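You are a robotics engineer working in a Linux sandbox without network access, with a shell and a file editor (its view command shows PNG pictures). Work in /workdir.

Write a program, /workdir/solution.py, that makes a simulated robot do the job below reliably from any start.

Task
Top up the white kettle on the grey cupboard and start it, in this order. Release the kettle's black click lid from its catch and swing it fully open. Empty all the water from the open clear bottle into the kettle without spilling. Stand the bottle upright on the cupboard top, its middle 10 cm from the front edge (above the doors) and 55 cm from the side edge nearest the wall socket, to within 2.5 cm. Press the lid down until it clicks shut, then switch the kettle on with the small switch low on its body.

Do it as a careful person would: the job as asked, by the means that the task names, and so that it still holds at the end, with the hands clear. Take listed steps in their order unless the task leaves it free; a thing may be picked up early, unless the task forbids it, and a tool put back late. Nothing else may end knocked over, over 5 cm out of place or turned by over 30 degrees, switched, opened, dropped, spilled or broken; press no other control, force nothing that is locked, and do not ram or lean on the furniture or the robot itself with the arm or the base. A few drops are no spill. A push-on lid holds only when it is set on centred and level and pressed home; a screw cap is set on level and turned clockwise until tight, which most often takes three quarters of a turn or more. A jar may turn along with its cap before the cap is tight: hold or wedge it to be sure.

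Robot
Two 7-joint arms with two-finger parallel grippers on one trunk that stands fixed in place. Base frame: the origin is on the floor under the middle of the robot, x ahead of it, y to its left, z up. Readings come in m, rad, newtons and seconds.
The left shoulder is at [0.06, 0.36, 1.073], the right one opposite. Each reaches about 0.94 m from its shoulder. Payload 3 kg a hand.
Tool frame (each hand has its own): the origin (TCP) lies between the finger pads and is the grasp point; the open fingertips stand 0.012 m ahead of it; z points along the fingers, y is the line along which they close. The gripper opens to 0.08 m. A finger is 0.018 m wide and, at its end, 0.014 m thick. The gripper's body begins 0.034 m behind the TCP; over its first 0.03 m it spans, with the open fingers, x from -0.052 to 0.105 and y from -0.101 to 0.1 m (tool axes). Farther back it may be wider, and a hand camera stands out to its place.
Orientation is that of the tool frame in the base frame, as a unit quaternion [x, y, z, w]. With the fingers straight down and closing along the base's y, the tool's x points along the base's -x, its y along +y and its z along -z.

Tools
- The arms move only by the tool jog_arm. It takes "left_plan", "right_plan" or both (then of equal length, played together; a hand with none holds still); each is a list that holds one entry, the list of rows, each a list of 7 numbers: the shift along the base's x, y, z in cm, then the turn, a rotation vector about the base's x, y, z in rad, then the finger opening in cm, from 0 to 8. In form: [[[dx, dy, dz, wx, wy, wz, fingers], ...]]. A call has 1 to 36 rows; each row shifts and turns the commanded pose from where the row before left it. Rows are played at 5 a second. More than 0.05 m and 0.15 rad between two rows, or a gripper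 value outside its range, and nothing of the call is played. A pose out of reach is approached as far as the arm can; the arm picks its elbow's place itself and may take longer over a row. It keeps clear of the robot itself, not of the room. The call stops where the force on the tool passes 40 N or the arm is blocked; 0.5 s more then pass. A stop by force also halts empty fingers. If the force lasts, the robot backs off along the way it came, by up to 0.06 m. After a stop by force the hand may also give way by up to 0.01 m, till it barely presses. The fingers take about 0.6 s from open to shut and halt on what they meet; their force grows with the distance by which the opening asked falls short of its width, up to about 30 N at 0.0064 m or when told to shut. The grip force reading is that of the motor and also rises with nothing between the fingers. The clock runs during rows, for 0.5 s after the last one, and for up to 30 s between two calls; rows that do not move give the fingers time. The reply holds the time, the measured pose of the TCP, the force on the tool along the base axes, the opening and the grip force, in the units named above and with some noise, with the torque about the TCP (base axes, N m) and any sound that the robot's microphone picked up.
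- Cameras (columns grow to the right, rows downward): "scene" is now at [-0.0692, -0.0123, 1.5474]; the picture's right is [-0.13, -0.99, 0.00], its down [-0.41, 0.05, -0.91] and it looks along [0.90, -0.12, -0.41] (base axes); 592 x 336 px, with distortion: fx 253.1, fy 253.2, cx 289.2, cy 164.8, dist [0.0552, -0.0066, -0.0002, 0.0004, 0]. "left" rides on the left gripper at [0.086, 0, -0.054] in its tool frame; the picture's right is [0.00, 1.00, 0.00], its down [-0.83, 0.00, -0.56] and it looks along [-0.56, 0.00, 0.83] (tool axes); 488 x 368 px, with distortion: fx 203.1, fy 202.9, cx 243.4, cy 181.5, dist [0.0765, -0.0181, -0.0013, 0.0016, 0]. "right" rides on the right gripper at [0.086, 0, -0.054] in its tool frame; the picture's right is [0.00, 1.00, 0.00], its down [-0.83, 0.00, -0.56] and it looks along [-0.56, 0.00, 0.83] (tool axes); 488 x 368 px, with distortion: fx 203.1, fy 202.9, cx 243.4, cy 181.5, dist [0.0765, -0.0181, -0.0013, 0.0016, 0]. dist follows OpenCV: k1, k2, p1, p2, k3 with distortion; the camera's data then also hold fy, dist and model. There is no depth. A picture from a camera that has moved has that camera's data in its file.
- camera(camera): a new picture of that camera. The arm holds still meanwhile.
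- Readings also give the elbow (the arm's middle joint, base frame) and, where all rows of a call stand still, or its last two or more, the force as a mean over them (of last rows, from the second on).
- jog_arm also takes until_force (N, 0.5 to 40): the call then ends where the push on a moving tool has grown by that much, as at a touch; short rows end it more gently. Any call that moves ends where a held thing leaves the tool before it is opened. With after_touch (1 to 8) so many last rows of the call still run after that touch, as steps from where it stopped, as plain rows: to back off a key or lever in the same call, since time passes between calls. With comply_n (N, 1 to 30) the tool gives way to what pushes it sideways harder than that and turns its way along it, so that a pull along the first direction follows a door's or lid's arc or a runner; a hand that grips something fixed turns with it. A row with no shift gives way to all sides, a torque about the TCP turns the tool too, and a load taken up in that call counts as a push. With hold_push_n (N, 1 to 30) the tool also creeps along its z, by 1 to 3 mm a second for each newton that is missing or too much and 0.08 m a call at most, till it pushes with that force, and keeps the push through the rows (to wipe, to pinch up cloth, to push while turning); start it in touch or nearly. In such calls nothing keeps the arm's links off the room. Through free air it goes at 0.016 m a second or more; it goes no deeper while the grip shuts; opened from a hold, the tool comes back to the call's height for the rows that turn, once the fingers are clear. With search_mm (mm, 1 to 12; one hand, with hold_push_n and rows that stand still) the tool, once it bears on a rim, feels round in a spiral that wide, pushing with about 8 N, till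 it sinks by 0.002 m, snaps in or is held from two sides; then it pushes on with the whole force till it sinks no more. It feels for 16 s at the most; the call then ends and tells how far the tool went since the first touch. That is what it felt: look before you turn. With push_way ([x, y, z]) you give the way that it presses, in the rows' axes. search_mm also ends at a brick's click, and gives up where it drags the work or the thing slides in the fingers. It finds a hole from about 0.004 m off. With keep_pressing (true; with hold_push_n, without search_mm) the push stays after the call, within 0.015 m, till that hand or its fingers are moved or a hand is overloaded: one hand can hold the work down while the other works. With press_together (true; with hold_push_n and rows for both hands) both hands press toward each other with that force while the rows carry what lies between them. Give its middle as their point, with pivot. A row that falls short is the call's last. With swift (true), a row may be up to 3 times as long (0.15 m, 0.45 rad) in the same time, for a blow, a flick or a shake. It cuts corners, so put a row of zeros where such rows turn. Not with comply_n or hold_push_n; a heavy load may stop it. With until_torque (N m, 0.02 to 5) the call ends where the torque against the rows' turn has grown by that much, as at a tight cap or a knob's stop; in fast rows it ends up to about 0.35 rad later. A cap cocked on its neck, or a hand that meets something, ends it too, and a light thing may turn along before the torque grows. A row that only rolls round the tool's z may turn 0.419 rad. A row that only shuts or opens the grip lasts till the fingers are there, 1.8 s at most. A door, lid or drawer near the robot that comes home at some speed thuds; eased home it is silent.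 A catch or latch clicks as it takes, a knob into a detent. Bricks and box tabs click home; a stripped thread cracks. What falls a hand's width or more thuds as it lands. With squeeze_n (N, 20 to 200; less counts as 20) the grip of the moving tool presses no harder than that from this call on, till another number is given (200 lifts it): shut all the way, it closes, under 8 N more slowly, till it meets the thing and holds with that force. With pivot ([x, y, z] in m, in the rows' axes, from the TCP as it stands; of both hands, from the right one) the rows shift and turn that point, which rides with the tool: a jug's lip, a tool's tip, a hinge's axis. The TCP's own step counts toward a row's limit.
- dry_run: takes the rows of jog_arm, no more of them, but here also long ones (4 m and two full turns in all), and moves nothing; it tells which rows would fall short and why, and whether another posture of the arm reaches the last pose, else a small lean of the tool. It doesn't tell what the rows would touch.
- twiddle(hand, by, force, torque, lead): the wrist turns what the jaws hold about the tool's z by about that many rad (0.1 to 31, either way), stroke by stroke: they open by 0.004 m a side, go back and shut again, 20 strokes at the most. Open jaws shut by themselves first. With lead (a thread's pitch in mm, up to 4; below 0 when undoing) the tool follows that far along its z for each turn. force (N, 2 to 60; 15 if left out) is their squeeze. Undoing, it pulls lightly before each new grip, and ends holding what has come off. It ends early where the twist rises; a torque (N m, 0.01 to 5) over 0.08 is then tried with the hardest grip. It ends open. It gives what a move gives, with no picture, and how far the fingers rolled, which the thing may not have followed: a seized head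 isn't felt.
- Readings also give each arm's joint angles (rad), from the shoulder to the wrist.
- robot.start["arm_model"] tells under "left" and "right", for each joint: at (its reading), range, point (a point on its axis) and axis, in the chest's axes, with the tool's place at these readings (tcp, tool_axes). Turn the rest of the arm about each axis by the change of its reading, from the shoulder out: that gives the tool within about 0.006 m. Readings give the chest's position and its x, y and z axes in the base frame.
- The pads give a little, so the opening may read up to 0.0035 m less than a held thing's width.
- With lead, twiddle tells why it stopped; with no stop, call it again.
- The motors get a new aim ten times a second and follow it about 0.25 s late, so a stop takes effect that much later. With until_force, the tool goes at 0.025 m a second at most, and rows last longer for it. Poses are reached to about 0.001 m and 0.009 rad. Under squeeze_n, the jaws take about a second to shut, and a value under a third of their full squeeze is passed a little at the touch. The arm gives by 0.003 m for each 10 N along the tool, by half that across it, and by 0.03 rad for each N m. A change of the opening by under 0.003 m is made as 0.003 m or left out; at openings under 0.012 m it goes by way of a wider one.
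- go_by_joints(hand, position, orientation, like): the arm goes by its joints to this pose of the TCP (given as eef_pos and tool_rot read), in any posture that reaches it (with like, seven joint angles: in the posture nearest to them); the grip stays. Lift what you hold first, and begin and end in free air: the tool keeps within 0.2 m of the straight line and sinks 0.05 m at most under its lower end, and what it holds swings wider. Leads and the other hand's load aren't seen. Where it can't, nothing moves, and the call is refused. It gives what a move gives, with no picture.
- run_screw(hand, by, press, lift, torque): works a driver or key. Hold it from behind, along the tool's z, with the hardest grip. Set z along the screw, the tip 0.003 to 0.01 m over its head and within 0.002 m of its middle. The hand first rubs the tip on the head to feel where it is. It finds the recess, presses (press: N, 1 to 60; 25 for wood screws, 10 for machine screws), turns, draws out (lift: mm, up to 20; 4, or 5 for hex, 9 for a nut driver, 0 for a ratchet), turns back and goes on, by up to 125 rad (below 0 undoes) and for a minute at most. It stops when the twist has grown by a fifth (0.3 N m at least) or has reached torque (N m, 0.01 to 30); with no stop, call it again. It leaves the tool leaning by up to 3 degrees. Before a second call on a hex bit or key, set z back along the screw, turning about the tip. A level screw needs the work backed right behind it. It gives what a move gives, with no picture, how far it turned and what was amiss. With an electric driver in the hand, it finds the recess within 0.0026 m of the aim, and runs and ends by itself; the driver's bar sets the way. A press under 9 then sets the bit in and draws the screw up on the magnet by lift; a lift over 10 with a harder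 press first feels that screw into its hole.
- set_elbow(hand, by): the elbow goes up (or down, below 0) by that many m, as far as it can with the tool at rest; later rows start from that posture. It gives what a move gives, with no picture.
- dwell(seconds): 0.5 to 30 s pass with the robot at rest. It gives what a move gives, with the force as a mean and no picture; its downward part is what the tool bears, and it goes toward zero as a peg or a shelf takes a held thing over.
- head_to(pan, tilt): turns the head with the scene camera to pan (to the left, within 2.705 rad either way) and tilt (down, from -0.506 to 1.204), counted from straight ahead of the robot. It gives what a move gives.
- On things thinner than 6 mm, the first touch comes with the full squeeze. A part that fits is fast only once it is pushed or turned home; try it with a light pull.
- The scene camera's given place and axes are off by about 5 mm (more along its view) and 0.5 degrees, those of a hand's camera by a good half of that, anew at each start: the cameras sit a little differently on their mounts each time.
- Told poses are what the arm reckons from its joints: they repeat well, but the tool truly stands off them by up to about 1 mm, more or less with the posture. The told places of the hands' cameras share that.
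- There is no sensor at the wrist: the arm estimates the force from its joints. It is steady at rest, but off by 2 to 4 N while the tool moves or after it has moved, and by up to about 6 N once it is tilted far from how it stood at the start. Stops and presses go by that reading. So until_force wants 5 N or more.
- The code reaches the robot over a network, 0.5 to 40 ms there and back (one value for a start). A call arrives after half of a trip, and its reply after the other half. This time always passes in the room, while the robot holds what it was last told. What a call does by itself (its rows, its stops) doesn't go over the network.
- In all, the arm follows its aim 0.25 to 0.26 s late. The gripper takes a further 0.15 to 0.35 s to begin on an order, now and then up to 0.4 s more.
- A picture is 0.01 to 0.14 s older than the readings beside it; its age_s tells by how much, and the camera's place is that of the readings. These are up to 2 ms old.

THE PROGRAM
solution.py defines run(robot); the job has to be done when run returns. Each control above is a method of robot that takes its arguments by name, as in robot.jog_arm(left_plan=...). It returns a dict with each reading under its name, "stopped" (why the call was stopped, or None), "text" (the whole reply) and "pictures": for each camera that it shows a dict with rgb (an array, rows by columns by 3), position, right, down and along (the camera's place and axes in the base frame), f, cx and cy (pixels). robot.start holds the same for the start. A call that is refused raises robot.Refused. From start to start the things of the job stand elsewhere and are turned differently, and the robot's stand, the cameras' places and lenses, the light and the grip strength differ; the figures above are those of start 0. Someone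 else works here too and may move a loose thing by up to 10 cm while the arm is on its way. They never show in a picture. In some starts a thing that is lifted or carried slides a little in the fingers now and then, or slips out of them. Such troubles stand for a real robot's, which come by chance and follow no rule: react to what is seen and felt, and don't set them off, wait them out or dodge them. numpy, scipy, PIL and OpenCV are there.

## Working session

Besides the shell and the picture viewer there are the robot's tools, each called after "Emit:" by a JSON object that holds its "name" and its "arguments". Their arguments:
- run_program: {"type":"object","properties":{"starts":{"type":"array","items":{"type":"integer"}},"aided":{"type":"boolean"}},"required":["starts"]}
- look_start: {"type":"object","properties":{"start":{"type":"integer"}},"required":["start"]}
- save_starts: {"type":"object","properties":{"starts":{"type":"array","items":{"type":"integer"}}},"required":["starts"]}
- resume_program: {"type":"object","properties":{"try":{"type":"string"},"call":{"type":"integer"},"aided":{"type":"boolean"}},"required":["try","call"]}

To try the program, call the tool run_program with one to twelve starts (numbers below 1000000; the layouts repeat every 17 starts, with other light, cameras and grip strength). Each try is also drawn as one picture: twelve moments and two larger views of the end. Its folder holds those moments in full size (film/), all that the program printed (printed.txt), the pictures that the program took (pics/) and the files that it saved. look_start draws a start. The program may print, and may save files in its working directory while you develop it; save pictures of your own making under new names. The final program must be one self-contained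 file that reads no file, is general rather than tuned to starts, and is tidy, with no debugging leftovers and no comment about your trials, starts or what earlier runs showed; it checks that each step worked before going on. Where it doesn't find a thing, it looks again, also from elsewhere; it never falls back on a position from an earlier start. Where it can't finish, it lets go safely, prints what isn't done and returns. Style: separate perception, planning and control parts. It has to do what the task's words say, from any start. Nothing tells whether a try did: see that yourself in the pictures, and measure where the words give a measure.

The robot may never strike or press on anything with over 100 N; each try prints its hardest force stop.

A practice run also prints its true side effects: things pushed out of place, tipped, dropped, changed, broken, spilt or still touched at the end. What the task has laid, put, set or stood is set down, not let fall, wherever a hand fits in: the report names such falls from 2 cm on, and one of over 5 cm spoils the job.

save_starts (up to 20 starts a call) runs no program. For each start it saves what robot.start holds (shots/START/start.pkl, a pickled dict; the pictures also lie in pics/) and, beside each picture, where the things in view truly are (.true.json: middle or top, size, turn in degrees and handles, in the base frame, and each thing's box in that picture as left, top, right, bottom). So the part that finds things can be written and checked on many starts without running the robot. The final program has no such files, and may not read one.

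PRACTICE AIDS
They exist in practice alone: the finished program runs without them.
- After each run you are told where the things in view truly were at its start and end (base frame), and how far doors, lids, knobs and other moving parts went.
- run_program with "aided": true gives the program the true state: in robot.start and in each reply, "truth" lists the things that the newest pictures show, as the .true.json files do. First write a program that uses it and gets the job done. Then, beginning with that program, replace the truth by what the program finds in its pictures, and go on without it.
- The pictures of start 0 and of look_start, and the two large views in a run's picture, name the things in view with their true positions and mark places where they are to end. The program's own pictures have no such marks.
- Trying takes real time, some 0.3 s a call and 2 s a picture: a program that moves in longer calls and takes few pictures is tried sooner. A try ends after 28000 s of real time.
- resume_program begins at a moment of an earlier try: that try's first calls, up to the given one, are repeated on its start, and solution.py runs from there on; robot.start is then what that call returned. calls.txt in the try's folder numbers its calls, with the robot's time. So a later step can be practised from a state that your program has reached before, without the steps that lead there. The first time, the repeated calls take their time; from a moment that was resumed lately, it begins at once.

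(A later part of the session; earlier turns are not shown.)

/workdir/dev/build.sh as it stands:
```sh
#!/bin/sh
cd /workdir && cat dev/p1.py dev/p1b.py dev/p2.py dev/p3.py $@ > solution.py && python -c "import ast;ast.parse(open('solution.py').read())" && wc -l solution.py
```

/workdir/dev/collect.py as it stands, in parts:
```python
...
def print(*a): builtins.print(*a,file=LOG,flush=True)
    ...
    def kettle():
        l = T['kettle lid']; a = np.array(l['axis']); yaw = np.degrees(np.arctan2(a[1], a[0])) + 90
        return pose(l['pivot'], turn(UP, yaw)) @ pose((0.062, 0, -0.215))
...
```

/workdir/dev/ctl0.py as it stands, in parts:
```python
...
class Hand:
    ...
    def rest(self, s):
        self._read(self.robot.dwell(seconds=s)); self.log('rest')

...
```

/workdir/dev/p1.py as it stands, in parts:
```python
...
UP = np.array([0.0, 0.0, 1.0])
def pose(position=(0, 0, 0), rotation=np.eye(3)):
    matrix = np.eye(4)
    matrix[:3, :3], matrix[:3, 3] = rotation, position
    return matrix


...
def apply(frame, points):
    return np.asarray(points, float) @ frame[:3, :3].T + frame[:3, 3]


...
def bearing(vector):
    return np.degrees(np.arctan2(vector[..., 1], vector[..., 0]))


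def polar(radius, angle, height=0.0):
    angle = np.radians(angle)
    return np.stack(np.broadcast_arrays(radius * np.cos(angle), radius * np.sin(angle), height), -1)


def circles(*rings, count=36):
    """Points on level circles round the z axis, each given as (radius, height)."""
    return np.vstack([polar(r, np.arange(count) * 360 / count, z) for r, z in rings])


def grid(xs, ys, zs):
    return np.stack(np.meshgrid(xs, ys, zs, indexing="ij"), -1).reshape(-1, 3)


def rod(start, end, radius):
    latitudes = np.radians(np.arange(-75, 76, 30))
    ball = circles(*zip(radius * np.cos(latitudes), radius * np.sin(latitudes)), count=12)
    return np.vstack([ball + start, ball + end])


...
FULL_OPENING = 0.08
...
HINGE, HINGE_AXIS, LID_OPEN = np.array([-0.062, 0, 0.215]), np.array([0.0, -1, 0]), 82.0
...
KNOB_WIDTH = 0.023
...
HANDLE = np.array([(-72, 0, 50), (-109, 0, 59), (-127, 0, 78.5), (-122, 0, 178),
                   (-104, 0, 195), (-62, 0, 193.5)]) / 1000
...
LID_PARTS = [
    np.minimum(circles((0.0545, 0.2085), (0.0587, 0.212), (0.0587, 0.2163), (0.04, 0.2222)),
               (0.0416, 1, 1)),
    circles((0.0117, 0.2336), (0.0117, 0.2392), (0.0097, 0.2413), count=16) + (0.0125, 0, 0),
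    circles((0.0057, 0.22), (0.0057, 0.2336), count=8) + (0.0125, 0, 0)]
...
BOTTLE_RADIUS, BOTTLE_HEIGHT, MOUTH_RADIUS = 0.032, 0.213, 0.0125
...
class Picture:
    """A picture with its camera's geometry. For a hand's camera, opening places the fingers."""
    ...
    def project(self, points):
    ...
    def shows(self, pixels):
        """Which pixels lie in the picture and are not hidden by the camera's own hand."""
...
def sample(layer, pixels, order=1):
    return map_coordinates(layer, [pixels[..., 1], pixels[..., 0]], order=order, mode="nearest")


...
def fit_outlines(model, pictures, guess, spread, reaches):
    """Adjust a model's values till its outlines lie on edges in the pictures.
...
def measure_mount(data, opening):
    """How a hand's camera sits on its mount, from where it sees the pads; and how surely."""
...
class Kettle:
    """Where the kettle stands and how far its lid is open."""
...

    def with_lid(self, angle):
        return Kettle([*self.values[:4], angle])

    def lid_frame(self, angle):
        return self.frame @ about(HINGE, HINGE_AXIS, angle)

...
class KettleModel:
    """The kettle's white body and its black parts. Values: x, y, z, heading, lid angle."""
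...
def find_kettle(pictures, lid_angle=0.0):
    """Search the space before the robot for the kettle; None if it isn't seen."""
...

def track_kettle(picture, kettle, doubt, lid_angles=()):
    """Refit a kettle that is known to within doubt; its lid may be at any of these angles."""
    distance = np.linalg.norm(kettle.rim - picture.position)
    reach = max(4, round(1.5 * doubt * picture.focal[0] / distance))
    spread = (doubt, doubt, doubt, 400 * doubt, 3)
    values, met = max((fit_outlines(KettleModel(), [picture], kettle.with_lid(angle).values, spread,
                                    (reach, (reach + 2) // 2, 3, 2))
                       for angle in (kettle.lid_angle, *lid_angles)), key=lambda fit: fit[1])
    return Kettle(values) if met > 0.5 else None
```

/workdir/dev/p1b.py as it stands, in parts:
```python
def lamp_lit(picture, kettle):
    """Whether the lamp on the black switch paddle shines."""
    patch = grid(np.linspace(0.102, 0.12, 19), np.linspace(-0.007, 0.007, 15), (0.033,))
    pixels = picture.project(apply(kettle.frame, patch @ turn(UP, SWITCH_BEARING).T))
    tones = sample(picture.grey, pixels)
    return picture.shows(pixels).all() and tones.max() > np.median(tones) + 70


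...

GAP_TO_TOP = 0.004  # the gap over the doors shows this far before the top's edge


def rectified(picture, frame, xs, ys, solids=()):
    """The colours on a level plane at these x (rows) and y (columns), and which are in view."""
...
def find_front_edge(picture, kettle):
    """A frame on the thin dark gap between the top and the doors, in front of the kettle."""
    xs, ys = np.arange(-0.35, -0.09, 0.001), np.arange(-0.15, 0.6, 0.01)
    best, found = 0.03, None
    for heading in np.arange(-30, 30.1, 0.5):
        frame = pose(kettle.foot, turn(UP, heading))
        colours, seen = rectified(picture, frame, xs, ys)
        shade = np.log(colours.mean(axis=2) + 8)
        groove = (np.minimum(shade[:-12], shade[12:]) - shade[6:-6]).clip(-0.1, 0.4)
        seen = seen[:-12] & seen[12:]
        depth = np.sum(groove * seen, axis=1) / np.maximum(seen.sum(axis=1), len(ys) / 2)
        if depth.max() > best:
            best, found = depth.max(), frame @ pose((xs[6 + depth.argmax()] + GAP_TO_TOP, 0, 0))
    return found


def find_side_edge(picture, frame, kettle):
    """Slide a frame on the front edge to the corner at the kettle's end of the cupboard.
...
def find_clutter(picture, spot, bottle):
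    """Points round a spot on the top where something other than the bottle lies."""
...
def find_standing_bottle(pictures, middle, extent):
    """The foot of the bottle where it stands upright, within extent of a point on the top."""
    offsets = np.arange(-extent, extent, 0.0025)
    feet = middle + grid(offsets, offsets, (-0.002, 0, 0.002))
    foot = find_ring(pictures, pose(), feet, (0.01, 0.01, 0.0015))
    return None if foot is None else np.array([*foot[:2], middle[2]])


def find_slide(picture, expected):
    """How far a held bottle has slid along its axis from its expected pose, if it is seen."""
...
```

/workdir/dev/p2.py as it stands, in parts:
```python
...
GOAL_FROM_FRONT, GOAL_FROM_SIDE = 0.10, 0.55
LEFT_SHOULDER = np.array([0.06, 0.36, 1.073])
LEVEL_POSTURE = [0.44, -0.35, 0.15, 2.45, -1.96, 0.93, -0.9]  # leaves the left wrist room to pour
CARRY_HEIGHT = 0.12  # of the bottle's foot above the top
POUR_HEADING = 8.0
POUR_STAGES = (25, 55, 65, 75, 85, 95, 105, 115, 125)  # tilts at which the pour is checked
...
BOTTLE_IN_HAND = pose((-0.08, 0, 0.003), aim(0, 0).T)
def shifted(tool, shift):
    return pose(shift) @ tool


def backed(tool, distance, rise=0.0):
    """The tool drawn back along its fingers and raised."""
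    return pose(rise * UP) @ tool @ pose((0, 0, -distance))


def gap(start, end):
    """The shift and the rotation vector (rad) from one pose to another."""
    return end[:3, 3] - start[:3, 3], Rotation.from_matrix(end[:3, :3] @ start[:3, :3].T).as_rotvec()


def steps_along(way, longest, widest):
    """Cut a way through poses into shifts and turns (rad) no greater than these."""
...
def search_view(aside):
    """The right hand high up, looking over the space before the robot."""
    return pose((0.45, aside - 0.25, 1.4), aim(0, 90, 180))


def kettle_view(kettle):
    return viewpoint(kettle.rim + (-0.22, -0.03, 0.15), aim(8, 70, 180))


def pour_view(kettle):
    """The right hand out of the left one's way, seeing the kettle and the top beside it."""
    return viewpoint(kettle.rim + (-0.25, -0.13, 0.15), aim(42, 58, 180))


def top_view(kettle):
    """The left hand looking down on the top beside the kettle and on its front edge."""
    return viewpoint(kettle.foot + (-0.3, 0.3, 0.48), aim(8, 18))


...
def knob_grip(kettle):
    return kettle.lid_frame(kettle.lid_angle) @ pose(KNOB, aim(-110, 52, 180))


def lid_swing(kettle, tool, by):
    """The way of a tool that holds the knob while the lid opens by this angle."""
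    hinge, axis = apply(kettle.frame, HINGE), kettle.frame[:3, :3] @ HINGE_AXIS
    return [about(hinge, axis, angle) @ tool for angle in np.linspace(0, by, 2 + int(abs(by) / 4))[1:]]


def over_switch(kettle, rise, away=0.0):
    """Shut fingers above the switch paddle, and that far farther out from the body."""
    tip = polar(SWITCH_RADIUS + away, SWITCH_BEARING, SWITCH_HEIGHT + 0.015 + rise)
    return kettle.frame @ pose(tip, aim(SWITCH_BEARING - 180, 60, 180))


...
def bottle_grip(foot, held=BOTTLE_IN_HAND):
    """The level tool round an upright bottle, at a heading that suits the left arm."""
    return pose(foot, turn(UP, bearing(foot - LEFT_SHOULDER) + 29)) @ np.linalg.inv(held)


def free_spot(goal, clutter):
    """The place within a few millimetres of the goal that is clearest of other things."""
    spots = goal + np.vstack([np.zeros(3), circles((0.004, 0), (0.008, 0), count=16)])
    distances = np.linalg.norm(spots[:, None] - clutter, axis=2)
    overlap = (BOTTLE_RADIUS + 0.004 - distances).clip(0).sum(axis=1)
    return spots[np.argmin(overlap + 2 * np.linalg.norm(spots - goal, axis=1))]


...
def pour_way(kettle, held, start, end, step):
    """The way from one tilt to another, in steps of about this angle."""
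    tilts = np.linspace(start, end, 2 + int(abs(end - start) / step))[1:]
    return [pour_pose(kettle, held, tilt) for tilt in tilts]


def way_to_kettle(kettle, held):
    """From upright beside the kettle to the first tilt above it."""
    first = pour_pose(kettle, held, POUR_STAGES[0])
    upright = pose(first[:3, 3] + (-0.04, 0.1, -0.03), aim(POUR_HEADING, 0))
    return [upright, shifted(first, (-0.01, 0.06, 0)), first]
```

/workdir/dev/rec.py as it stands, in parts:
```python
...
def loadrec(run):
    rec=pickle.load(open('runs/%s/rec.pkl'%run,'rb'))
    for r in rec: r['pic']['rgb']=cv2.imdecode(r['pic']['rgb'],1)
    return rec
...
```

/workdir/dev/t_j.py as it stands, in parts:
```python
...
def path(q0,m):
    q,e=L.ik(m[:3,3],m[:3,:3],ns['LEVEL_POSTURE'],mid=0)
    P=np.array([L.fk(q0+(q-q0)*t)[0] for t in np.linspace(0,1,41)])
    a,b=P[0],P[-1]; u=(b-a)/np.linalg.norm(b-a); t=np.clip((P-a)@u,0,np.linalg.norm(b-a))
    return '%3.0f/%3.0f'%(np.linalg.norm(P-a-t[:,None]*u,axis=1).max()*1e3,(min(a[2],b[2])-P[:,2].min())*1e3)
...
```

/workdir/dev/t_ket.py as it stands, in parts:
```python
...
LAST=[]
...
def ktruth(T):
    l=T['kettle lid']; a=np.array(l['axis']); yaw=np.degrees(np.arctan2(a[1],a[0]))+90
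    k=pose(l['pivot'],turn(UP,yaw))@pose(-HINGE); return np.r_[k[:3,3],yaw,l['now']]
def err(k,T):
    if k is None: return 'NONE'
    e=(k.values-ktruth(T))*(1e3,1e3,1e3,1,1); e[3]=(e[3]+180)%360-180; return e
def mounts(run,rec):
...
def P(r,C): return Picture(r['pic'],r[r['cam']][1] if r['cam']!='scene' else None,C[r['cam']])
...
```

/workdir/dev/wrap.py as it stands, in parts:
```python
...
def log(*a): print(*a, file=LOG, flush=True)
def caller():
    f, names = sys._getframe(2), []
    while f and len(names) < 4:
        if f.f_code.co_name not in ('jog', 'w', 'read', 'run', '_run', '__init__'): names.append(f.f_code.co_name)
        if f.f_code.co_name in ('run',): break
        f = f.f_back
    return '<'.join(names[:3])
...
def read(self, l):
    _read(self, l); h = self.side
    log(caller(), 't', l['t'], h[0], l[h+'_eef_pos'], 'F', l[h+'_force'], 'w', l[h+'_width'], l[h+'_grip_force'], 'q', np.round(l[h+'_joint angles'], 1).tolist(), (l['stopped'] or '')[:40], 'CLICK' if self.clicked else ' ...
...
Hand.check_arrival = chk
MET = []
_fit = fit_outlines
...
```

View /tmp/a.png

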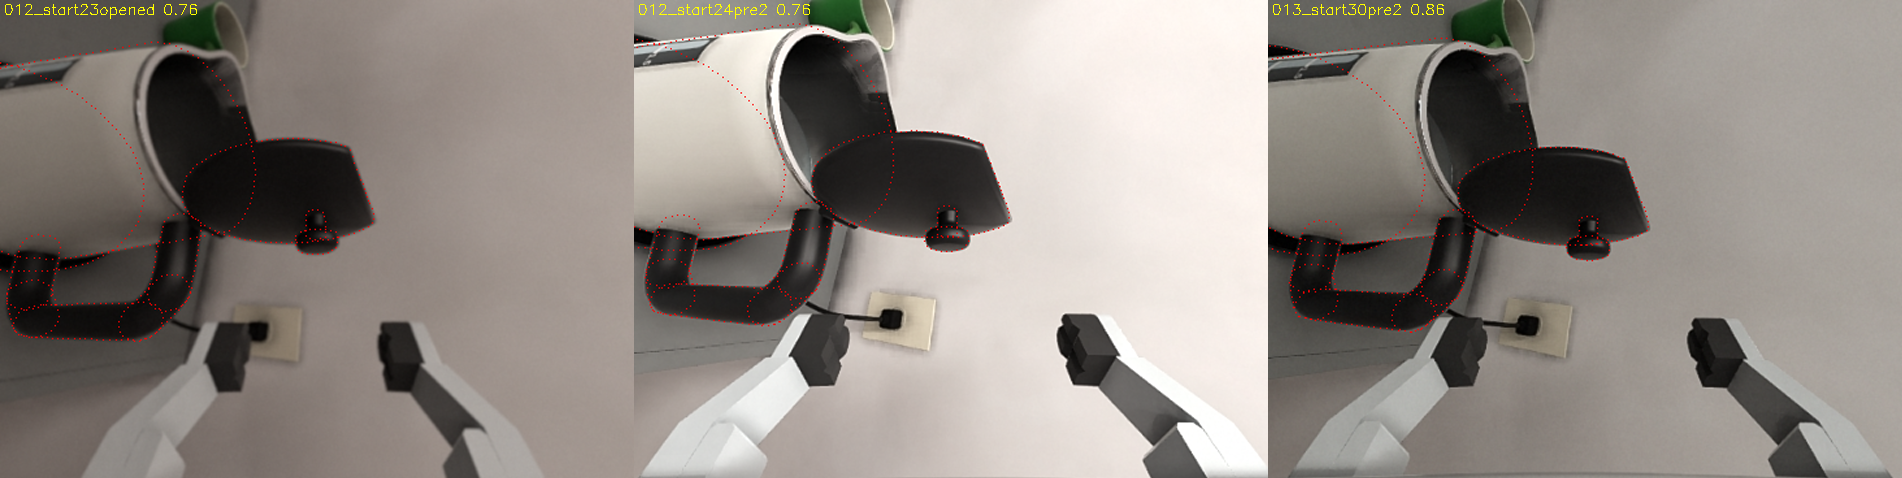

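```bash
cd /workdir && python - <<'E'
s=open('dev/p1.py').read()
i=s.index('def track_kettle')
s=s[:i]+'''def lid_stands_up(picture, kettle):
    """Whether the picture is black where the open lid would be."""
    lid = apply(kettle.lid_frame(LID_OPEN), circles((0.015, 0.215), (0.035, 0.215), count=12))
    body = kettle.foot + polar(0.07, bearing(picture.position - kettle.foot) + np.arange(-50, 51, 10), 0.13)
    pixels, white = picture.project(lid), np.median(sample(picture.grey, picture.project(body)))
    return np.mean(picture.shows(pixels) & (sample(picture.grey, pixels) < 0.6 * white)) > 0.45


def track_kettle(picture, kettle, doubt):
    """Refit a kettle whose place is known to within doubt; None if it isn't there."""
    distance = np.linalg.norm(kettle.rim - picture.position)
    reach = max(4, round(1.5 * doubt * picture.focal[0] / distance))
    spread, reaches = (doubt, doubt, doubt, 400 * doubt, 3), (reach, reach, reach // 2 + 1, 3, 2)
    shut, *raised = (fit_outlines(KettleModel(), [picture], [*kettle.values[:4], angle], spread, reaches)
                     for angle in (0, LID_OPEN - 8, LID_OPEN))
    values, met = max(raised, key=lambda fit: fit[1])
    if not lid_stands_up(picture, Kettle(values)):
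        values, met = shut
    return Kettle(values) if met > 0.55 else None
'''
s=s.replace('''    def with_lid(self, angle):
        return Kettle([*self.values[:4], angle])

''','')
open('dev/p1.py','w').write(s)
s=open('dev/p1b.py').read()
s=s.replace('''
GAP_TO_TOP = 0.004  # the gap over the doors shows this far before the top's edge

''','').replace(' + GAP_TO_TOP','')
open('dev/p1b.py','w').write(s)
E
cat > dev/t_lid.py <<'E'
import sys; sys.path.insert(0,'dev')
from t_ket import *
R={}; np.random.seed(0)
for run in RUNS[1:]:
    rec=loadrec(run);C=mounts(run,rec)
    for tag in ('over','pre','opened','watch','p25','pre2','shut','switch'):
        r=get(rec,tag,'right');LAST.clear(); d=.01 if tag=='over' else .003; t=ktruth(r['truth'])+np.r_[np.random.randn(3)*d/2,0.7,0]
        k=track_kettle(P(r,C),Kettle(t),d)
        R.setdefault(tag,[]).append(np.r_[err(k,r['truth']) if k else [np.nan]*5,max(LAST)*100])
        if run in RUNS[1:7] and tag in ('pre','watch','pre2','switch'):
            a=np.random.rand()*6.28; m=np.random.uniform(.012,.06); t=ktruth(r['truth'])+(m*np.cos(a),m*np.sin(a),0,0,0); LAST.clear()
            k=track_kettle(P(r,C),Kettle(t),d)
            if k: print('moved',tag,round(m*1e3),err(k,r['truth']),np.round(LAST,2).tolist())
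for k,v in R.items(): print(k,np.min(v,0),np.max(v,0))
E
python dev/t_lid.py 2>&1 | grep -v Warn
```

```text
moved pre 15 [-1.6 -0.3  0.9  0.4 -0.4] [0.85, 0.25, 0.27]
moved switch 13 [-2.1  1.1 -0.8  0.7  0. ] [0.78, 0.78, 0.78]
over [-2.3 -2.5 -2.6 -0.2 -0.4 89.7] [ 1.2  1.2  1.5  0.4  0.3 94.2]
pre [-2.6 -0.9 -0.9 -0.2 -0.4 83.2] [-0.8  2.4  1.7  0.8 -0.  87.9]
opened [-2.7 -1.1 -1.5 -0.1  0.1 75.3] [ 1.4  2.6 -0.4  0.9  1.2 82.8]
watch [-2.5 -2.1 -2.6 -0.2 -0.7 82.8] [ 2.1  1.  -0.1  0.4  0.3 90.6]
p25 [-2.4 -2.2 -2.9 -0.2 -0.5 84.3] [ 2.1  1.  -0.2  0.4  0.8 89.5]
pre2 [-2.  -1.4 -2.4 -0.4  0.  77.1] [ 1.2  3.1 -0.1  0.7  1.  86.3]
shut [-2.1 -1.3 -1.4 -0.3 -0.3 84.8] [-0.3  2.2  0.9  0.6  0.3 90.1]
switch [-1.6 -2.8 -1.1  0.2  0.  74.4] [ 1.   1.5  2.2  1.5  0.  83.7]
```

```bash
cd /workdir && python - <<'E'
s=open('dev/p2.py').read()
s=s.replace('''LEVEL_POSTURE = [0.44, -0.35, 0.15, 2.45, -1.96, 0.93, -0.9]  # leaves the left wrist room to pour
''','''LEFT_POSTURE = [0.44, -0.35, 0.15, 2.45, -1.96, 0.93, -0.9]  # leaves the wrist room to pour
RIGHT_POSTURE = [0.07, -0.31, 0.15, 1.53, 0.05, 1.92, 0.23]  # keeps the elbow above the top
''').replace("kettle.foot + (-0.3, 0.3, 0.48)","kettle.foot + (-0.28, 0.35, 0.48)")
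s=s.replace('''def gap(start, end):''','''def drawn_clear(tool, kettle):
    """The tool drawn back along its fingers, then lifted above everything on the top."""
    back = backed(tool, 0.06)
    return [back, backed(back, 0.04, max(0, kettle.rim[2] + 0.15 - back[2, 3]))]


def gap(start, end):''')
open('dev/p2.py','w').write(s)
E
cat > dev/p3.py <<'E'


# ======================================================================================
# Control
# ======================================================================================

ATTEMPTS = 4
ROWS_PER_CALL = 36
VIEW_SHIFTS = ((0, 0, 0), (-0.02, 0.06, 0.06), (-0.04, -0.04, 0.04), (0.02, -0.08, 0.08))


class Failure(Exception):
    """Something that the job needs could not be seen or done."""


class Hand:
    """One arm with its gripper and its camera. Moves are made with the fingers at opening."""

    def __init__(self, robot, side):
        self.robot, self.side = robot, side
        self.opening = FULL_OPENING
        self.mount_error, self.mount_met = np.eye(4), 0.3
        self.read(robot.start)

    def read(self, reply):
        rotation = Rotation.from_quat(reply[f"{self.side}_tool_rot"]).as_matrix()
        self.pose = pose(reply[f"{self.side}_eef_pos"], rotation)
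        self.force, self.width = reply[f"{self.side}_force"], reply[f"{self.side}_width"]
        self.stopped = reply["stopped"]
        self.clicked = any(line.startswith("heard") and "click" in line
                           for line in reply["text"].splitlines())

    def look(self):
        """A new picture. While the fingers are open they also serve to calibrate the camera."""
        data = self.robot.camera(camera=self.side)["pictures"][self.side]
        if self.opening == FULL_OPENING and self.mount_met < 0.92:
            mount_error, met = measure_mount(data, self.width)
            if met > self.mount_met:
                self.mount_error, self.mount_met = mount_error, met
        return Picture(data, self.width, self.mount_error)

    def jog(self, steps, **options):
        rows = [np.r_[100 * shift, rotation, 100 * self.opening].tolist() for shift, rotation in steps]
        for first in range(0, len(rows), ROWS_PER_CALL):
            plan = {f"{self.side}_plan": [rows[first:first + ROWS_PER_CALL]]}
            self.read(self.robot.jog_arm(**plan, **options))
            if self.stopped:
                break

    def move(self, *way, step=0.04, swing=0.12, within=0.015):
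        """Go through these poses in free air and come to rest at the last."""
        self.jog(steps_along([self.pose, *way, way[-1], way[-1]], step, swing))
        shift, rotation = gap(self.pose, way[-1])
        if self.stopped or np.linalg.norm(shift) > within or np.linalg.norm(rotation) > 8 * within:
            raise Failure(self.stopped or f"the {self.side} hand fell short of its aim")

    def take_posture(self, joints, tool):
        """Bring the arm into a posture like this, with the tool at or near this pose."""
        orientation = Rotation.from_matrix(tool[:3, :3]).as_quat().tolist()
        for shift in VIEW_SHIFTS:
            try:
                self.read(self.robot.go_by_joints(hand=self.side, position=(tool[:3, 3] + shift).tolist(),
                                                  orientation=orientation, like=joints))
            except self.robot.Refused:
                continue
            if not self.stopped:
                return
        raise Failure(f"the {self.side} arm found no way into its posture")

    def guide(self, way, force):
        """Follow the way with something in the fingers, yielding sideways beyond this force."""
        self.jog(steps_along([self.pose, *way], 0.01, 0.12), comply_n=force)

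    def push(self, way, force):
        """Go slowly along the way till it is resisted with this force; whether it was."""
        self.jog(steps_along([self.pose, *way], 0.0025, 0.02), until_force=force)
        return bool(self.stopped)

    def push_down(self, depth, force):
        return self.push([shifted(self.pose, -depth * UP)], force)

    def set_fingers(self, opening, **options):
        self.opening = opening
        self.jog([(np.zeros(3), np.zeros(3))], **options)

    def holds(self, width):
        return self.opening == 0 and -0.012 < self.width - width < 0.005

    def weight(self, seconds):
        """The downward force on the tool, as a mean over a rest."""
        self.read(self.robot.dwell(seconds=seconds))
        return -self.force[2]


class Job:
    """The steps of the task, and what is known of the things in it."""

    def __init__(self, robot):
        self.robot = robot
        self.left, self.right = Hand(robot, "left"), Hand(robot, "right")
        self.kettle = None
        self.goal = None     # where the bottle's foot is to end
        self.clutter = None  # points near the goal where other things lie
        self.bottle = None   # where its foot stands, or last stood
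        self.held = None     # its pose in the left tool frame while it is gripped

    # ---- Looking ---------------------------------------------------------------------

    def search_kettle(self):
        """Find the kettle with all cameras, and measure it from close above."""
        self.right.opening = FULL_OPENING
        if self.kettle:
            self.right.move(*drawn_clear(self.right.pose, self.kettle))
        for pan, aside in ((0.0, 0.0), (-0.35, -0.12), (0.35, 0.05)):
            self.right.move(search_view(aside))
            self.right.take_posture(RIGHT_POSTURE, search_view(aside))
            self.robot.head_to(pan=pan, tilt=0.65)
            scene = Picture(self.robot.camera(camera="scene")["pictures"]["scene"])
            rough = find_kettle([scene, self.left.look(), self.right.look()],
                                self.kettle.lid_angle if self.kettle else 0.0)
            if rough:
                self.right.move(kettle_view(rough))
                kettle = track_kettle(self.right.look(), rough, 0.01)
                if kettle:
                    self.kettle = kettle
                    return
        raise Failure("the kettle was not found")

    def sees_kettle(self):
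        """Measure the kettle anew from where the right hand is; False if it isn't where it was."""
        kettle = track_kettle(self.right.look(), self.kettle, 0.003)
        self.kettle = kettle or self.kettle
        return bool(kettle)

    def survey(self):
        """Find the kettle, and the bottle's goal from the cupboard's edges."""
        self.search_kettle()
        self.left.take_posture(LEFT_POSTURE, top_view(self.kettle))
        for shift in VIEW_SHIFTS:
            self.left.move(shifted(top_view(self.kettle), shift))
            self.right.move(shifted(kettle_view(self.kettle), shift))
            front = find_front_edge(self.left.look(), self.kettle)
            corner = None if front is None else find_side_edge(self.right.look(), front, self.kettle)
            if corner:
                frame, inward = corner
                self.goal = apply(frame, (GOAL_FROM_FRONT, inward * GOAL_FROM_SIDE, 0))
                return
        raise Failure("the cupboard's edges were not found")

    def search_bottle(self):
        """Find the standing bottle from above, with the cameras of both hands."""
        for shift in VIEW_SHIFTS:
            self.left.move(shifted(top_view(self.kettle), np.multiply(shift, (1, 2, 1))))
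            pictures = [self.left.look(), self.right.look()]
            foot = find_standing_bottle(pictures, self.goal + (0.1, 0, 0), 0.35)
            if foot is not None:
                self.bottle, self.clutter = foot, find_clutter(pictures[0], self.goal, foot)
                return
        raise Failure("no standing bottle was found")

    def measure_slide(self):
        """See how the bottle sits in the left hand; returns how far it has slid upward."""
        if not self.left.holds(2 * BOTTLE_RADIUS):
            self.held = None
            raise Failure("the bottle has left the fingers")
        home = self.right.pose
        for shift in VIEW_SHIFTS:
            if any(shift):
                self.right.move(shifted(home, shift))
            slide = find_slide(self.right.look(), self.left.pose @ BOTTLE_IN_HAND)
            if slide is not None:
                if any(shift):
                    self.right.move(home)
                self.held = BOTTLE_IN_HAND @ pose(slide * UP)
                return slide
        raise Failure("the bottle was not seen in the hand")

    # ---- The lid ---------------------------------------------------------------------

    def take_knob(self):
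        for _ in range(ATTEMPTS):
            grip = knob_grip(self.kettle)
            self.right.opening = FULL_OPENING
            self.right.move(shifted(backed(grip, 0.06), (-0.05, 0, 0.02)), backed(grip, 0.06))
            if not self.sees_kettle() or np.linalg.norm(gap(grip, knob_grip(self.kettle))[0]) > 0.012:
                self.search_kettle()
                continue
            self.right.opening = 0.05
            self.right.move(knob_grip(self.kettle), step=0.02)
            self.right.set_fingers(0, squeeze_n=25)
            if self.right.holds(KNOB_WIDTH):
                return
            self.leave_knob()
        raise Failure("the lid's knob could not be gripped")

    def leave_knob(self):
        """Let go of the knob and see how the lid stays."""
        self.right.set_fingers(0.05)
        self.right.move(backed(self.right.pose, 0.06), step=0.02)
        if not self.sees_kettle():
            self.search_kettle()

    def lid_is_open(self):
        return self.kettle.lid_angle > LID_OPEN - 4

    def open_lid(self):
        """Pull the lid out of its catch by the knob and swing it against its stop."""
        for _ in range(ATTEMPTS):
            if self.lid_is_open():
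                break
            self.take_knob()
            self.right.guide(lid_swing(self.kettle, self.right.pose, LID_OPEN - 2 - self.kettle.lid_angle), 4)
            self.right.push(lid_swing(self.kettle, self.right.pose, 6), 5)
            self.leave_knob()
        if not self.lid_is_open():
            raise Failure("the lid did not stay open")
        self.right.opening = FULL_OPENING
        self.right.move(shifted(self.right.pose, (-0.05, 0, 0.02)), pour_view(self.kettle))

    def close_lid(self):
        """Swing the lid down by the knob and press it into its catch."""
        self.search_kettle()
        for force in (9, 12, 16):
            self.take_knob()
            if self.kettle.lid_angle > 10:
                self.right.guide(lid_swing(self.kettle, self.right.pose, 8 - self.kettle.lid_angle), 4)
            pressed = self.right.push_down(0.025, force)
            caught = self.right.clicked or (pressed and force == 16)  # a lid that is home stays silent
            self.leave_knob()
            if caught and self.kettle.lid_angle < 3:
                return
        raise Failure("the lid did not click shut")

    # ---- Taking and standing the bottle ----------------------------------------------

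    def reach_bottle(self):
        """Bring the open fingers round the bottle; False if it no longer stands there."""
        for distance, rise in ((0.16, 0.1), (0.1, 0.055), (0.05, 0.04)):
            self.left.move(backed(bottle_grip(self.bottle), distance, rise))
            foot = find_standing_bottle([self.left.look()], self.bottle, 0.05)
            if foot is None or np.linalg.norm(foot - self.bottle) > 0.02:
                return False
            self.bottle = foot
        grip = bottle_grip(self.bottle)
        self.left.move(backed(grip, 0.05, 0.04), grip, step=0.02)
        return True

    def pick_up_bottle(self):
        """Grip the bottle and lift it a little; if it doesn't come along, grip it afresh."""
        for _ in range(2 * ATTEMPTS):
            self.search_bottle()
            if self.reach_bottle():
                self.left.set_fingers(0)
                if self.left.holds(2 * BOTTLE_RADIUS):
                    self.held = BOTTLE_IN_HAND
                    self.left.move(shifted(self.left.pose, 0.03 * UP), step=0.01)
                    if self.measure_slide() > -0.015:
                        return
                    self.lower_bottle()
                self.release_bottle()
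            self.withdraw_left()
        raise Failure("the bottle could not be picked up")

    def foot_height(self):
        return (self.left.pose @ self.held)[2, 3] - self.goal[2]

    def carry_bottle(self, *way):
        """Lift the upright bottle above the other things, then go along the way."""
        rise = max(0, CARRY_HEIGHT - self.foot_height())
        self.left.move(shifted(self.left.pose, rise * UP), *way, step=0.025)

    def lower_bottle(self):
        """Lower the bottle till it is felt and seen to stand on the top."""
        for force in (6, 6, 8, 10):
            touched = self.left.push_down(self.foot_height() + 0.012, force)
            self.measure_slide()
            if touched and self.foot_height() < 0.006:
                return
        raise Failure("the bottle did not come down on the top")

    def release_bottle(self):
        """Open the fingers little by little, so that the light bottle stays put."""
        for opening in self.left.width + np.array([0.0035, 0.0065, 0.01]):
            self.left.set_fingers(min(opening, FULL_OPENING))
        self.left.set_fingers(FULL_OPENING)
        self.held = None

    def withdraw_left(self):
        self.left.move(backed(self.left.pose, 0.06), backed(self.left.pose, 0.11, 0.03), step=0.02)

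    def stand_bottle(self, spot):
        self.carry_bottle(*(bottle_grip(spot + height * UP, self.held) for height in (CARRY_HEIGHT, 0.06)))
        self.lower_bottle()
        self.release_bottle()
        self.withdraw_left()

    def place_bottle(self):
        for _ in range(ATTEMPTS):
            if self.held is None:
                self.pick_up_bottle()
            self.stand_bottle(free_spot(self.goal, self.clutter))
            self.search_bottle()
            if np.linalg.norm(self.bottle - self.goal) < 0.016:
                return
        raise Failure("the bottle does not stand at its place")

    # ---- Pouring ---------------------------------------------------------------------

    def sees_open_kettle(self):
        return self.sees_kettle() and self.lid_is_open()

    def pour(self):
        """Tip the bottle slowly till it is empty; False if the open kettle isn't where it was."""
        if not self.sees_open_kettle():
            return False
        self.carry_bottle(way_to_kettle(self.kettle, self.held)[0])
        if not self.sees_open_kettle():
            return False
        self.left.move(*way_to_kettle(self.kettle, self.held), step=0.02, swing=0.05)
        for start, end in zip(POUR_STAGES, POUR_STAGES[1:]):
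            self.measure_slide()
            if not self.sees_open_kettle():
                return False
            way = pour_way(self.kettle, self.held, start, end, 1.25 if end < 60 else 0.625)
            self.left.move(*way, step=0.005, within=0.008)
        weight = self.left.weight(2)
        for _ in range(2 * ATTEMPTS):
            before, weight = weight, self.left.weight(2)
            if before - weight < 0.15:
                return True
        raise Failure("the water did not stop running")

    def tip_back(self):
        """Turn a tilted bottle upright again, away from the kettle."""
        tilt = np.degrees(np.arccos(np.clip((self.left.pose @ self.held)[2, 2], -1, 1)))
        if tilt > 10:
            way = pour_way(self.kettle, self.held, tilt, POUR_STAGES[0], 5)
            self.left.move(*way, *way_to_kettle(self.kettle, self.held)[::-1], step=0.03, swing=0.1)

    def empty_bottle(self):
        for _ in range(ATTEMPTS):
            self.pick_up_bottle()
            emptied = self.pour()
            self.tip_back()
            if emptied:
                return
            self.stand_bottle(self.bottle)
            self.left.move(top_view(self.kettle))
            self.search_kettle()
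            self.open_lid()
        raise Failure("the open kettle was not seen under the bottle")

    # ---- The switch ------------------------------------------------------------------

    def switch_on(self):
        """Press the paddle down with shut fingers till it clicks and its lamp shines."""
        for force in (6, 8, 10, 12):
            self.right.opening = 0
            self.right.move(over_switch(self.kettle, 0.21, 0.06), over_switch(self.kettle, 0.06, 0.04))
            if not self.sees_kettle():
                self.search_kettle()
                continue
            self.right.move(over_switch(self.kettle, 0.012), step=0.02)
            self.right.push_down(0.032, force)
            self.right.move(over_switch(self.kettle, 0.015), over_switch(self.kettle, 0.06, 0.04), step=0.02)
            lit = lamp_lit(self.right.look(), self.kettle)
            self.right.move(over_switch(self.kettle, 0.21, 0.12))
            if lit:
                return
        raise Failure("the kettle's lamp did not come on")

    # ---- Giving up -------------------------------------------------------------------

    def let_go(self):
        """Stand the bottle back where it was taken from, and draw both hands clear."""
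        if self.held is not None:
            self.tip_back()
            self.stand_bottle(self.bottle)
        for hand in (self.right, self.left):
            hand.set_fingers(FULL_OPENING)
            if self.kettle:
                hand.move(*drawn_clear(hand.pose, self.kettle), step=0.02, within=0.1)


def run(robot):
    job = Job(robot)
    steps = [("find the kettle and the cupboard", job.survey),
             ("open the lid", job.open_lid),
             ("empty the bottle into the kettle", job.empty_bottle),
             ("stand the bottle at its place", job.place_bottle),
             ("shut the lid", job.close_lid),
             ("switch the kettle on", job.switch_on)]
    for done, (_, step) in enumerate(steps):
        try:
            step()
        except (Failure, robot.Refused) as reason:
            print(f"Stopped: {reason}. Not done: {'; '.join(name for name, _ in steps[done:])}.")
            try:
                job.let_go()
            except (Failure, robot.Refused) as obstacle:
                print(f"The hands stay where they are: {obstacle}.")
            return
    print("Done: the kettle is topped up, shut and switched on, and the bottle stands at its place.")
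E
python - <<'E'
s=open('/workdir/dev/wrap.py').read()
a=s.index('_chk = '); b=s.index('MET = []')
s=s[:a]+'''_move = Hand.move
def move(self, *way, **k):
    try: _move(self, *way, **k)
    finally:
        d, w = gap(self.pose, way[-1])
        if np.linalg.norm(d) > 0.003 or np.linalg.norm(w) > 0.02: log('      ARRIVAL %.1f mm %.3f' % (np.linalg.norm(d)*1e3, np.linalg.norm(w)))
Hand.move = move
'''+s[b:]
s=s.replace("('jog', 'w',","('jog', 'move', 'w',")
open('/workdir/dev/wrap.py','w').write(s)
E
dev/build.sh dev/wrap.py
cat > dev/t_clear.py <<'E'
import numpy as np
from scipy.spatial import cKDTree
ns={}; exec(''.join(open('/workdir/dev/'+f).read() for f in ('p1.py','p1b.py','p2.py','p3.py')),ns); globals().update(ns)
def dense(k):
    pts=[apply(k.frame,circles(*[(np.interp(z,(0,0.02,0.023,0.212),(0.09,0.09,0.08,0.064)),z) for z in np.arange(0,0.213,0.004)],count=90))]
    pts+=[apply(k.frame,np.vstack([rod(a+(b-a)*t,a+(b-a)*t,0.0115) for t in np.linspace(0,1,12)])) for a,b in zip(HANDLE,HANDLE[1:])]
    pts+=[apply(k.frame,grid(np.linspace(.06,.081,6),np.linspace(-.015,.015,5),(0.2,0.212)))]
    lid=np.vstack([circles(*[(r,0.22) for r in np.arange(0.004,0.06,0.004)],count=60)]+LID_PARTS)
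    return cKDTree(np.vstack(pts+[apply(k.lid_frame(k.lid_angle),lid)]))
body=np.vstack([grid(np.linspace(-0.034,0.032,14),np.linspace(-.104,.104,41),np.linspace(-.13,-.034,12)),grid(np.linspace(.03,.106,12),np.linspace(-.021,.021,8),np.linspace(-.08,-.034,8))])
def hand(o): return np.vstack([body]+[grid((-.009,0,.009),s*(o/2+np.array([0,.007,.014])),np.linspace(-.034,.012,10)) for s in(-1,1)])
def clear(name,k,way,o=0.08):
    t=dense(k); best=(9,)
    for i,(a,b) in enumerate(zip(way,way[1:])):
        d,w=gap(a,b)
        for u in np.linspace(0,1,25):
            m=pose(a[:3,3]+d*u,Rotation.from_rotvec(w*u).as_matrix()@a[:3,:3]); c=t.query(apply(m,hand(o)))[0].min()
            best=min(best,(c,i,u))
    print(name,'%.0f mm leg %d at %.2f'%(best[0]*1e3,*best[1:]))
ko=Kettle([.81,-.1,.86,90,82]); ks=Kettle([.81,-.1,.86,90,0])
def toknob(k): g=knob_grip(k); return [shifted(backed(g,.06),(-.05,0,.02)),backed(g,.06)]
clear('search->view open',ko,[search_view(0),kettle_view(ko)])
for s in VIEW_SHIFTS: clear('view shift',ko,[kettle_view(ko),shifted(kettle_view(ko),s)]); clear('pourview shift',ko,[pour_view(ko),shifted(pour_view(ko),s)])
clear('view->knob open',ko,[kettle_view(ko)]+toknob(ko))
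clear('view->knob shut',ks,[kettle_view(ks)]+toknob(ks))
p=toknob(ko)[1]; clear('opened->pour view',ko,[p,shifted(p,(-.05,0,.02)),pour_view(ko)])
clear('view->pour view',ko,[kettle_view(ko),shifted(kettle_view(ko),(-.05,0,.02)),pour_view(ko)])
clear('pour view->search',ko,[pour_view(ko)]+drawn_clear(pour_view(ko),ko)+[search_view(0)])
clear('pre open->search',ko,[p]+drawn_clear(p,ko)+[search_view(0)])
clear('pre open->pre shut',ks,[p]+toknob(ks))
q=toknob(ks)[1]; clear('pre shut->pre open',ko,[q]+toknob(ko))
clear('shut->switch',ks,[q,over_switch(ks,.21,.06),over_switch(ks,.06,.04),over_switch(ks,.012),over_switch(ks,-.013)],0)
clear('view->switch',ks,[kettle_view(ks),over_switch(ks,.21,.06)],0)
q=over_switch(ks,.06,.04); clear('switch->search',ks,[q]+drawn_clear(q,ks)+[search_view(0)])
E
python dev/t_clear.py
```

```text
1097 solution.py
search->view open 59 mm leg 0 at 1.00
view shift 59 mm leg 0 at 0.00
pourview shift 102 mm leg 0 at 0.00
view shift 59 mm leg 0 at 0.00
pourview shift 102 mm leg 0 at 0.00
view shift 59 mm leg 0 at 0.00
pourview shift 102 mm leg 0 at 0.00
view shift 59 mm leg 0 at 0.00
pourview shift 102 mm leg 0 at 0.00
view->knob open 51 mm leg 1 at 1.00
view->knob shut 51 mm leg 1 at 1.00
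opened->pour view 51 mm leg 0 at 0.00
view->pour view 59 mm leg 0 at 0.00
pour view->search 102 mm leg 0 at 0.00
pre open->search 51 mm leg 0 at 0.00
pre open->pre shut 51 mm leg 1 at 1.00
pre shut->pre open 1 mm leg 0 at 0.29
shut->switch 23 mm leg 3 at 1.00
view->switch 108 mm leg 0 at 0.71
switch->search 74 mm leg 0 at 0.00
```

```bash
cd /workdir && python - <<'E'
s=open('dev/p2.py').read()
s=s.replace('''def lid_swing(''','''def way_round_lid(tool, target):
    """From one pose near the lid to another, passing it on the robot's side."""
    return [shifted(end, (-0.06, 0, 0.025)) for end in (tool, target)] + [target]


def lid_swing(''')
open('dev/p2.py','w').write(s)
s=open('dev/p3.py').read()
s=s.replace("self.right.move(shifted(backed(grip, 0.06), (-0.05, 0, 0.02)), backed(grip, 0.06))","self.right.move(*way_round_lid(self.right.pose, backed(grip, 0.06)))")
s=s.replace("self.right.move(shifted(self.right.pose, (-0.05, 0, 0.02)), pour_view(self.kettle))","self.right.move(*way_round_lid(self.right.pose, pour_view(self.kettle)))")
open('dev/p3.py','w').write(s)
E
cat >> dev/t_clear.py <<'E'
q=toknob(ks)[1]
clear('NEW pre shut->pre open',ko,[q]+way_round_lid(q,p)); clear('NEW opened->pour',ko,[p]+way_round_lid(p,pour_view(ko)))
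E
python dev/t_clear.py | tail -2; dev/build.sh dev/wrap.py
```

```text
NEW pre shut->pre open 15 mm leg 0 at 0.21
NEW opened->pour 51 mm leg 0 at 0.00
1102 solution.py
```

Emit:
{"name": "run_program", "arguments": {"starts": [36,37,38,39,40,50]}}

```text
start 36: the program ran to its end; ended at 178 s after 103 calls; force stops 0; side effects: none; picture: runs/016_start36/film.png
truly, at the start (base frame, m): kettle lid middle [0.861, -0.105, 1.075], turned to -0.0 degrees (shut 0.0, open 82.0); water bottle middle [0.768, 0.184, 0.966], turned -136.0 degrees; kettle middle [0.86, -0.133, 0.974], turned -90.0 degrees; drinks cupboard top top [0.877, 0.2, 0.86], turned -90.0 degrees; kettle switch middle [0.763, -0.157, 0.898], turned to 0.0 degrees (shut 0.0, open 14.0)
truly, at the end (base frame, m): kettle lid middle [0.863, -0.106, 1.075], turned to -0.0 degrees (shut 0.0, open 82.0); water bottle middle [0.762, 0.25, 0.966], turned -136.0 degrees; kettle middle [0.861, -0.134, 0.974], turned -92.0 degrees; drinks cupboard top top [0.877, 0.2, 0.86], turned -90.0 degrees; kettle switch middle [0.765, -0.154, 0.888], turned to 14.0 degrees (shut 0.0, open 14.0); kettle base middle [0.86, -0.102, 0.871], turned -90.0 degrees; teaspoon middle [0.703, 0.33, 0.867], turned 110.0 degrees; cup lid middle [0.863, 0.42, 0.979], turned -90.0 degrees; lid middle [0.783, 0.3, 0.866], turned 90.0 degrees; kettle cord middle [1.007, -0.191, 0.9]; kettle plug middle [1.072, -0.24, 0.99], turned -90.0 degrees
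truly, parts that move: kettle lid turns from 0 (shut) to 82 (open) degrees: -0 at the start, -0 to 82 on the way, -0 at the end; kettle switch turns from 0 (shut) to 14 (open) degrees: 0 at the start, 0 to 14 on the way, 14 at the end
Done: the kettle is topped up, shut and switched on, and the bottle stands at its place.

start 37: the program ran to its end; ended at 179 s after 103 calls; force stops 0; side effects: none; picture: runs/016_start37/film.png
truly, at the start (base frame, m): kettle lid middle [0.861, -0.105, 1.075], turned to -0.0 degrees (shut 0.0, open 82.0); water bottle middle [0.785, 0.141, 0.966], turned 40.0 degrees; kettle middle [0.86, -0.133, 0.974], turned -90.0 degrees; drinks cupboard top top [0.877, 0.2, 0.86], turned -90.0 degrees; kettle switch middle [0.763, -0.157, 0.898], turned to 0.0 degrees (shut 0.0, open 14.0)
truly, at the end (base frame, m): kettle lid middle [0.86, -0.106, 1.075], turned to -0.0 degrees (shut 0.0, open 82.0); water bottle middle [0.762, 0.252, 0.966], turned 48.0 degrees; kettle middle [0.86, -0.134, 0.974], turned -90.0 degrees; drinks cupboard top top [0.877, 0.2, 0.86], turned -90.0 degrees; kettle switch middle [0.765, -0.157, 0.888], turned to 14.0 degrees (shut 0.0, open 14.0); kettle base middle [0.86, -0.102, 0.871], turned -90.0 degrees; kettle cord middle [1.007, -0.191, 0.9]; teaspoon middle [0.74, 0.401, 0.867], turned 110.0 degrees; kettle plug middle [1.072, -0.24, 0.99], turned -90.0 degrees; lid middle [0.82, 0.371, 0.866], turned 90.0 degrees
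truly, parts that move: kettle lid turns from 0 (shut) to 82 (open) degrees: -0 at the start, -0 to 82 on the way, -0 at the end; kettle switch turns from 0 (shut) to 14 (open) degrees: 0 at the start, 0 to 14 on the way, 14 at the end
Done: the kettle is topped up, shut and switched on, and the bottle stands at its place.

start 38: the program ran to its end; ended at 222 s after 139 calls; force stops 0; side effects: none; picture: runs/016_start38/film.png
truly, at the start (base frame, m): kettle lid middle [0.811, -0.105, 1.075], turned to -0.0 degrees (shut 0.0, open 82.0); water bottle middle [0.735, 0.179, 0.966], turned 91.0 degrees; kettle middle [0.81, -0.133, 0.974], turned -90.0 degrees; drinks cupboard top top [0.827, 0.2, 0.86], turned -90.0 degrees; kettle switch middle [0.713, -0.157, 0.898], turned to 0.0 degrees (shut 0.0, open 14.0)
truly, at the end (base frame, m): kettle lid middle [0.811, -0.105, 1.075], turned to -0.0 degrees (shut 0.0, open 82.0); water bottle middle [0.701, 0.237, 0.966], turned 92.0 degrees; kettle middle [0.81, -0.133, 0.974], turned -90.0 degrees; drinks cupboard top top [0.827, 0.2, 0.86], turned -90.0 degrees; kettle switch middle [0.715, -0.156, 0.888], turned to 14.0 degrees (shut 0.0, open 14.0); kettle base middle [0.81, -0.102, 0.871], turned -90.0 degrees; cup lid middle [0.801, 0.42, 0.979], turned -90.0 degrees; teaspoon middle [0.641, 0.33, 0.867], turned 110.0 degrees; lid middle [0.721, 0.3, 0.866], turned 90.0 degrees; kettle cord middle [0.957, -0.191, 0.9]; white paper cup middle [0.801, 0.42, 0.918], turned -90.0 degrees; kettle plug middle [1.022, -0.24, 0.99], turned -90.0 degrees
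truly, parts that move: kettle lid turns from 0 (shut) to 82 (open) degrees: -0 at the start, -0 to 82 on the way, -0 at the end; kettle switch turns from 0 (shut) to 14 (open) degrees: 0 at the start, 0 to 14 on the way, 14 at the end
Done: the kettle is topped up, shut and switched on, and the bottle stands at its place.

start 39: the program ran to its end; ended at 177 s after 103 calls; force stops 0; side effects: none; picture: runs/016_start39/film.png
truly, at the start (base frame, m): kettle lid middle [0.811, -0.055, 1.075], turned to -0.0 degrees (shut 0.0, open 82.0); water bottle middle [0.715, 0.246, 0.966], turned 132.0 degrees; kettle middle [0.81, -0.083, 0.974], turned -90.0 degrees; drinks cupboard top top [0.827, 0.25, 0.86], turned -90.0 degrees; kettle switch middle [0.713, -0.107, 0.898], turned to 0.0 degrees (shut 0.0, open 14.0)
truly, at the end (base frame, m): kettle lid middle [0.81, -0.055, 1.075], turned to -0.0 degrees (shut 0.0, open 82.0); water bottle middle [0.723, 0.299, 0.966], turned 155.0 degrees; kettle middle [0.81, -0.083, 0.974], turned -90.0 degrees; drinks cupboard top top [0.827, 0.25, 0.86], turned -90.0 degrees; kettle switch middle [0.714, -0.106, 0.888], turned to 14.0 degrees (shut 0.0, open 14.0); kettle base middle [0.81, -0.052, 0.871], turned -90.0 degrees; teaspoon middle [0.672, 0.381, 0.867], turned 109.0 degrees; cup lid middle [0.831, 0.47, 0.979], turned -90.0 degrees; kettle cord middle [0.957, -0.141, 0.9]; lid middle [0.751, 0.35, 0.866], turned 90.0 degrees; kettle plug middle [1.022, -0.19, 0.99], turned -90.0 degrees
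truly, parts that move: kettle lid turns from 0 (shut) to 82 (open) degrees: -0 at the start, -0 to 82 on the way, -0 at the end; kettle switch turns from 0 (shut) to 14 (open) degrees: 0 at the start, 0 to 14 on the way, 14 at the end
Done: the kettle is topped up, shut and switched on, and the bottle stands at its place.

start 40: the program ran to its end; ended at 175 s after 103 calls; force stops 0; side effects: none; picture: runs/016_start40/film.png
truly, at the start (base frame, m): kettle lid middle [0.811, -0.105, 1.075], turned to -0.0 degrees (shut 0.0, open 82.0); water bottle middle [0.716, 0.229, 0.966], turned -90.0 degrees; kettle middle [0.81, -0.133, 0.974], turned -90.0 degrees; drinks cupboard top top [0.827, 0.2, 0.86], turned -90.0 degrees; kettle switch middle [0.713, -0.157, 0.898], turned to 0.0 degrees (shut 0.0, open 14.0)
truly, at the end (base frame, m): kettle lid middle [0.811, -0.106, 1.075], turned to -0.0 degrees (shut 0.0, open 82.0); water bottle middle [0.712, 0.251, 0.966], turned -86.0 degrees; kettle middle [0.81, -0.134, 0.974], turned -90.0 degrees; drinks cupboard top top [0.827, 0.2, 0.86], turned -90.0 degrees; kettle switch middle [0.715, -0.157, 0.888], turned to 14.0 degrees (shut 0.0, open 14.0); kettle base middle [0.81, -0.102, 0.871], turned -90.0 degrees; teaspoon middle [0.69, 0.36, 0.867], turned 110.0 degrees; kettle cord middle [0.957, -0.191, 0.9]; lid middle [0.77, 0.33, 0.866], turned 90.0 degrees; cup lid middle [0.85, 0.45, 0.979], turned -90.0 degrees; kettle plug middle [1.022, -0.24, 0.99], turned -90.0 degrees
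truly, parts that move: kettle lid turns from 0 (shut) to 82 (open) degrees: -0 at the start, -0 to 82 on the way, -0 at the end; kettle switch turns from 0 (shut) to 14 (open) degrees: 0 at the start, 0 to 14 on the way, 14 at the end
Done: the kettle is topped up, shut and switched on, and the bottle stands at its place.

start 50: the program ran to its end; ended at 177 s after 103 calls; force stops 0; side effects: none; picture: runs/016_start50/film.png
truly, at the start (base frame, m): kettle lid middle [0.761, -0.055, 1.075], turned to -0.0 degrees (shut 0.0, open 82.0); water bottle middle [0.659, 0.155, 0.966], turned 66.0 degrees; kettle middle [0.76, -0.083, 0.974], turned -90.0 degrees; drinks cupboard top top [0.777, 0.25, 0.86], turned -90.0 degrees; kettle switch middle [0.663, -0.107, 0.898], turned to 0.0 degrees (shut 0.0, open 14.0)
truly, at the end (base frame, m): kettle lid middle [0.761, -0.056, 1.075], turned to -0.0 degrees (shut 0.0, open 82.0); water bottle middle [0.66, 0.3, 0.966], turned 78.0 degrees; kettle middle [0.76, -0.084, 0.974], turned -90.0 degrees; drinks cupboard top top [0.777, 0.25, 0.86], turned -90.0 degrees; kettle switch middle [0.664, -0.106, 0.888], turned to 14.0 degrees (shut 0.0, open 14.0); kettle base middle [0.76, -0.052, 0.871], turned -90.0 degrees; kettle cord middle [0.907, -0.141, 0.9]; teaspoon middle [0.64, 0.437, 0.867], turned 110.0 degrees; lid middle [0.72, 0.407, 0.866], turned 90.0 degrees; kettle plug middle [0.972, -0.19, 0.99], turned -90.0 degrees
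truly, parts that move: kettle lid turns from 0 (shut) to 82 (open) degrees: -0 at the start, -0 to 82 on the way, -0 at the end; kettle switch turns from 0 (shut) to 14 (open) degrees: 0 at the start, 0 to 14 on the way, 14 at the end
Done: the kettle is topped up, shut and switched on, and the bottle stands at its place.
```

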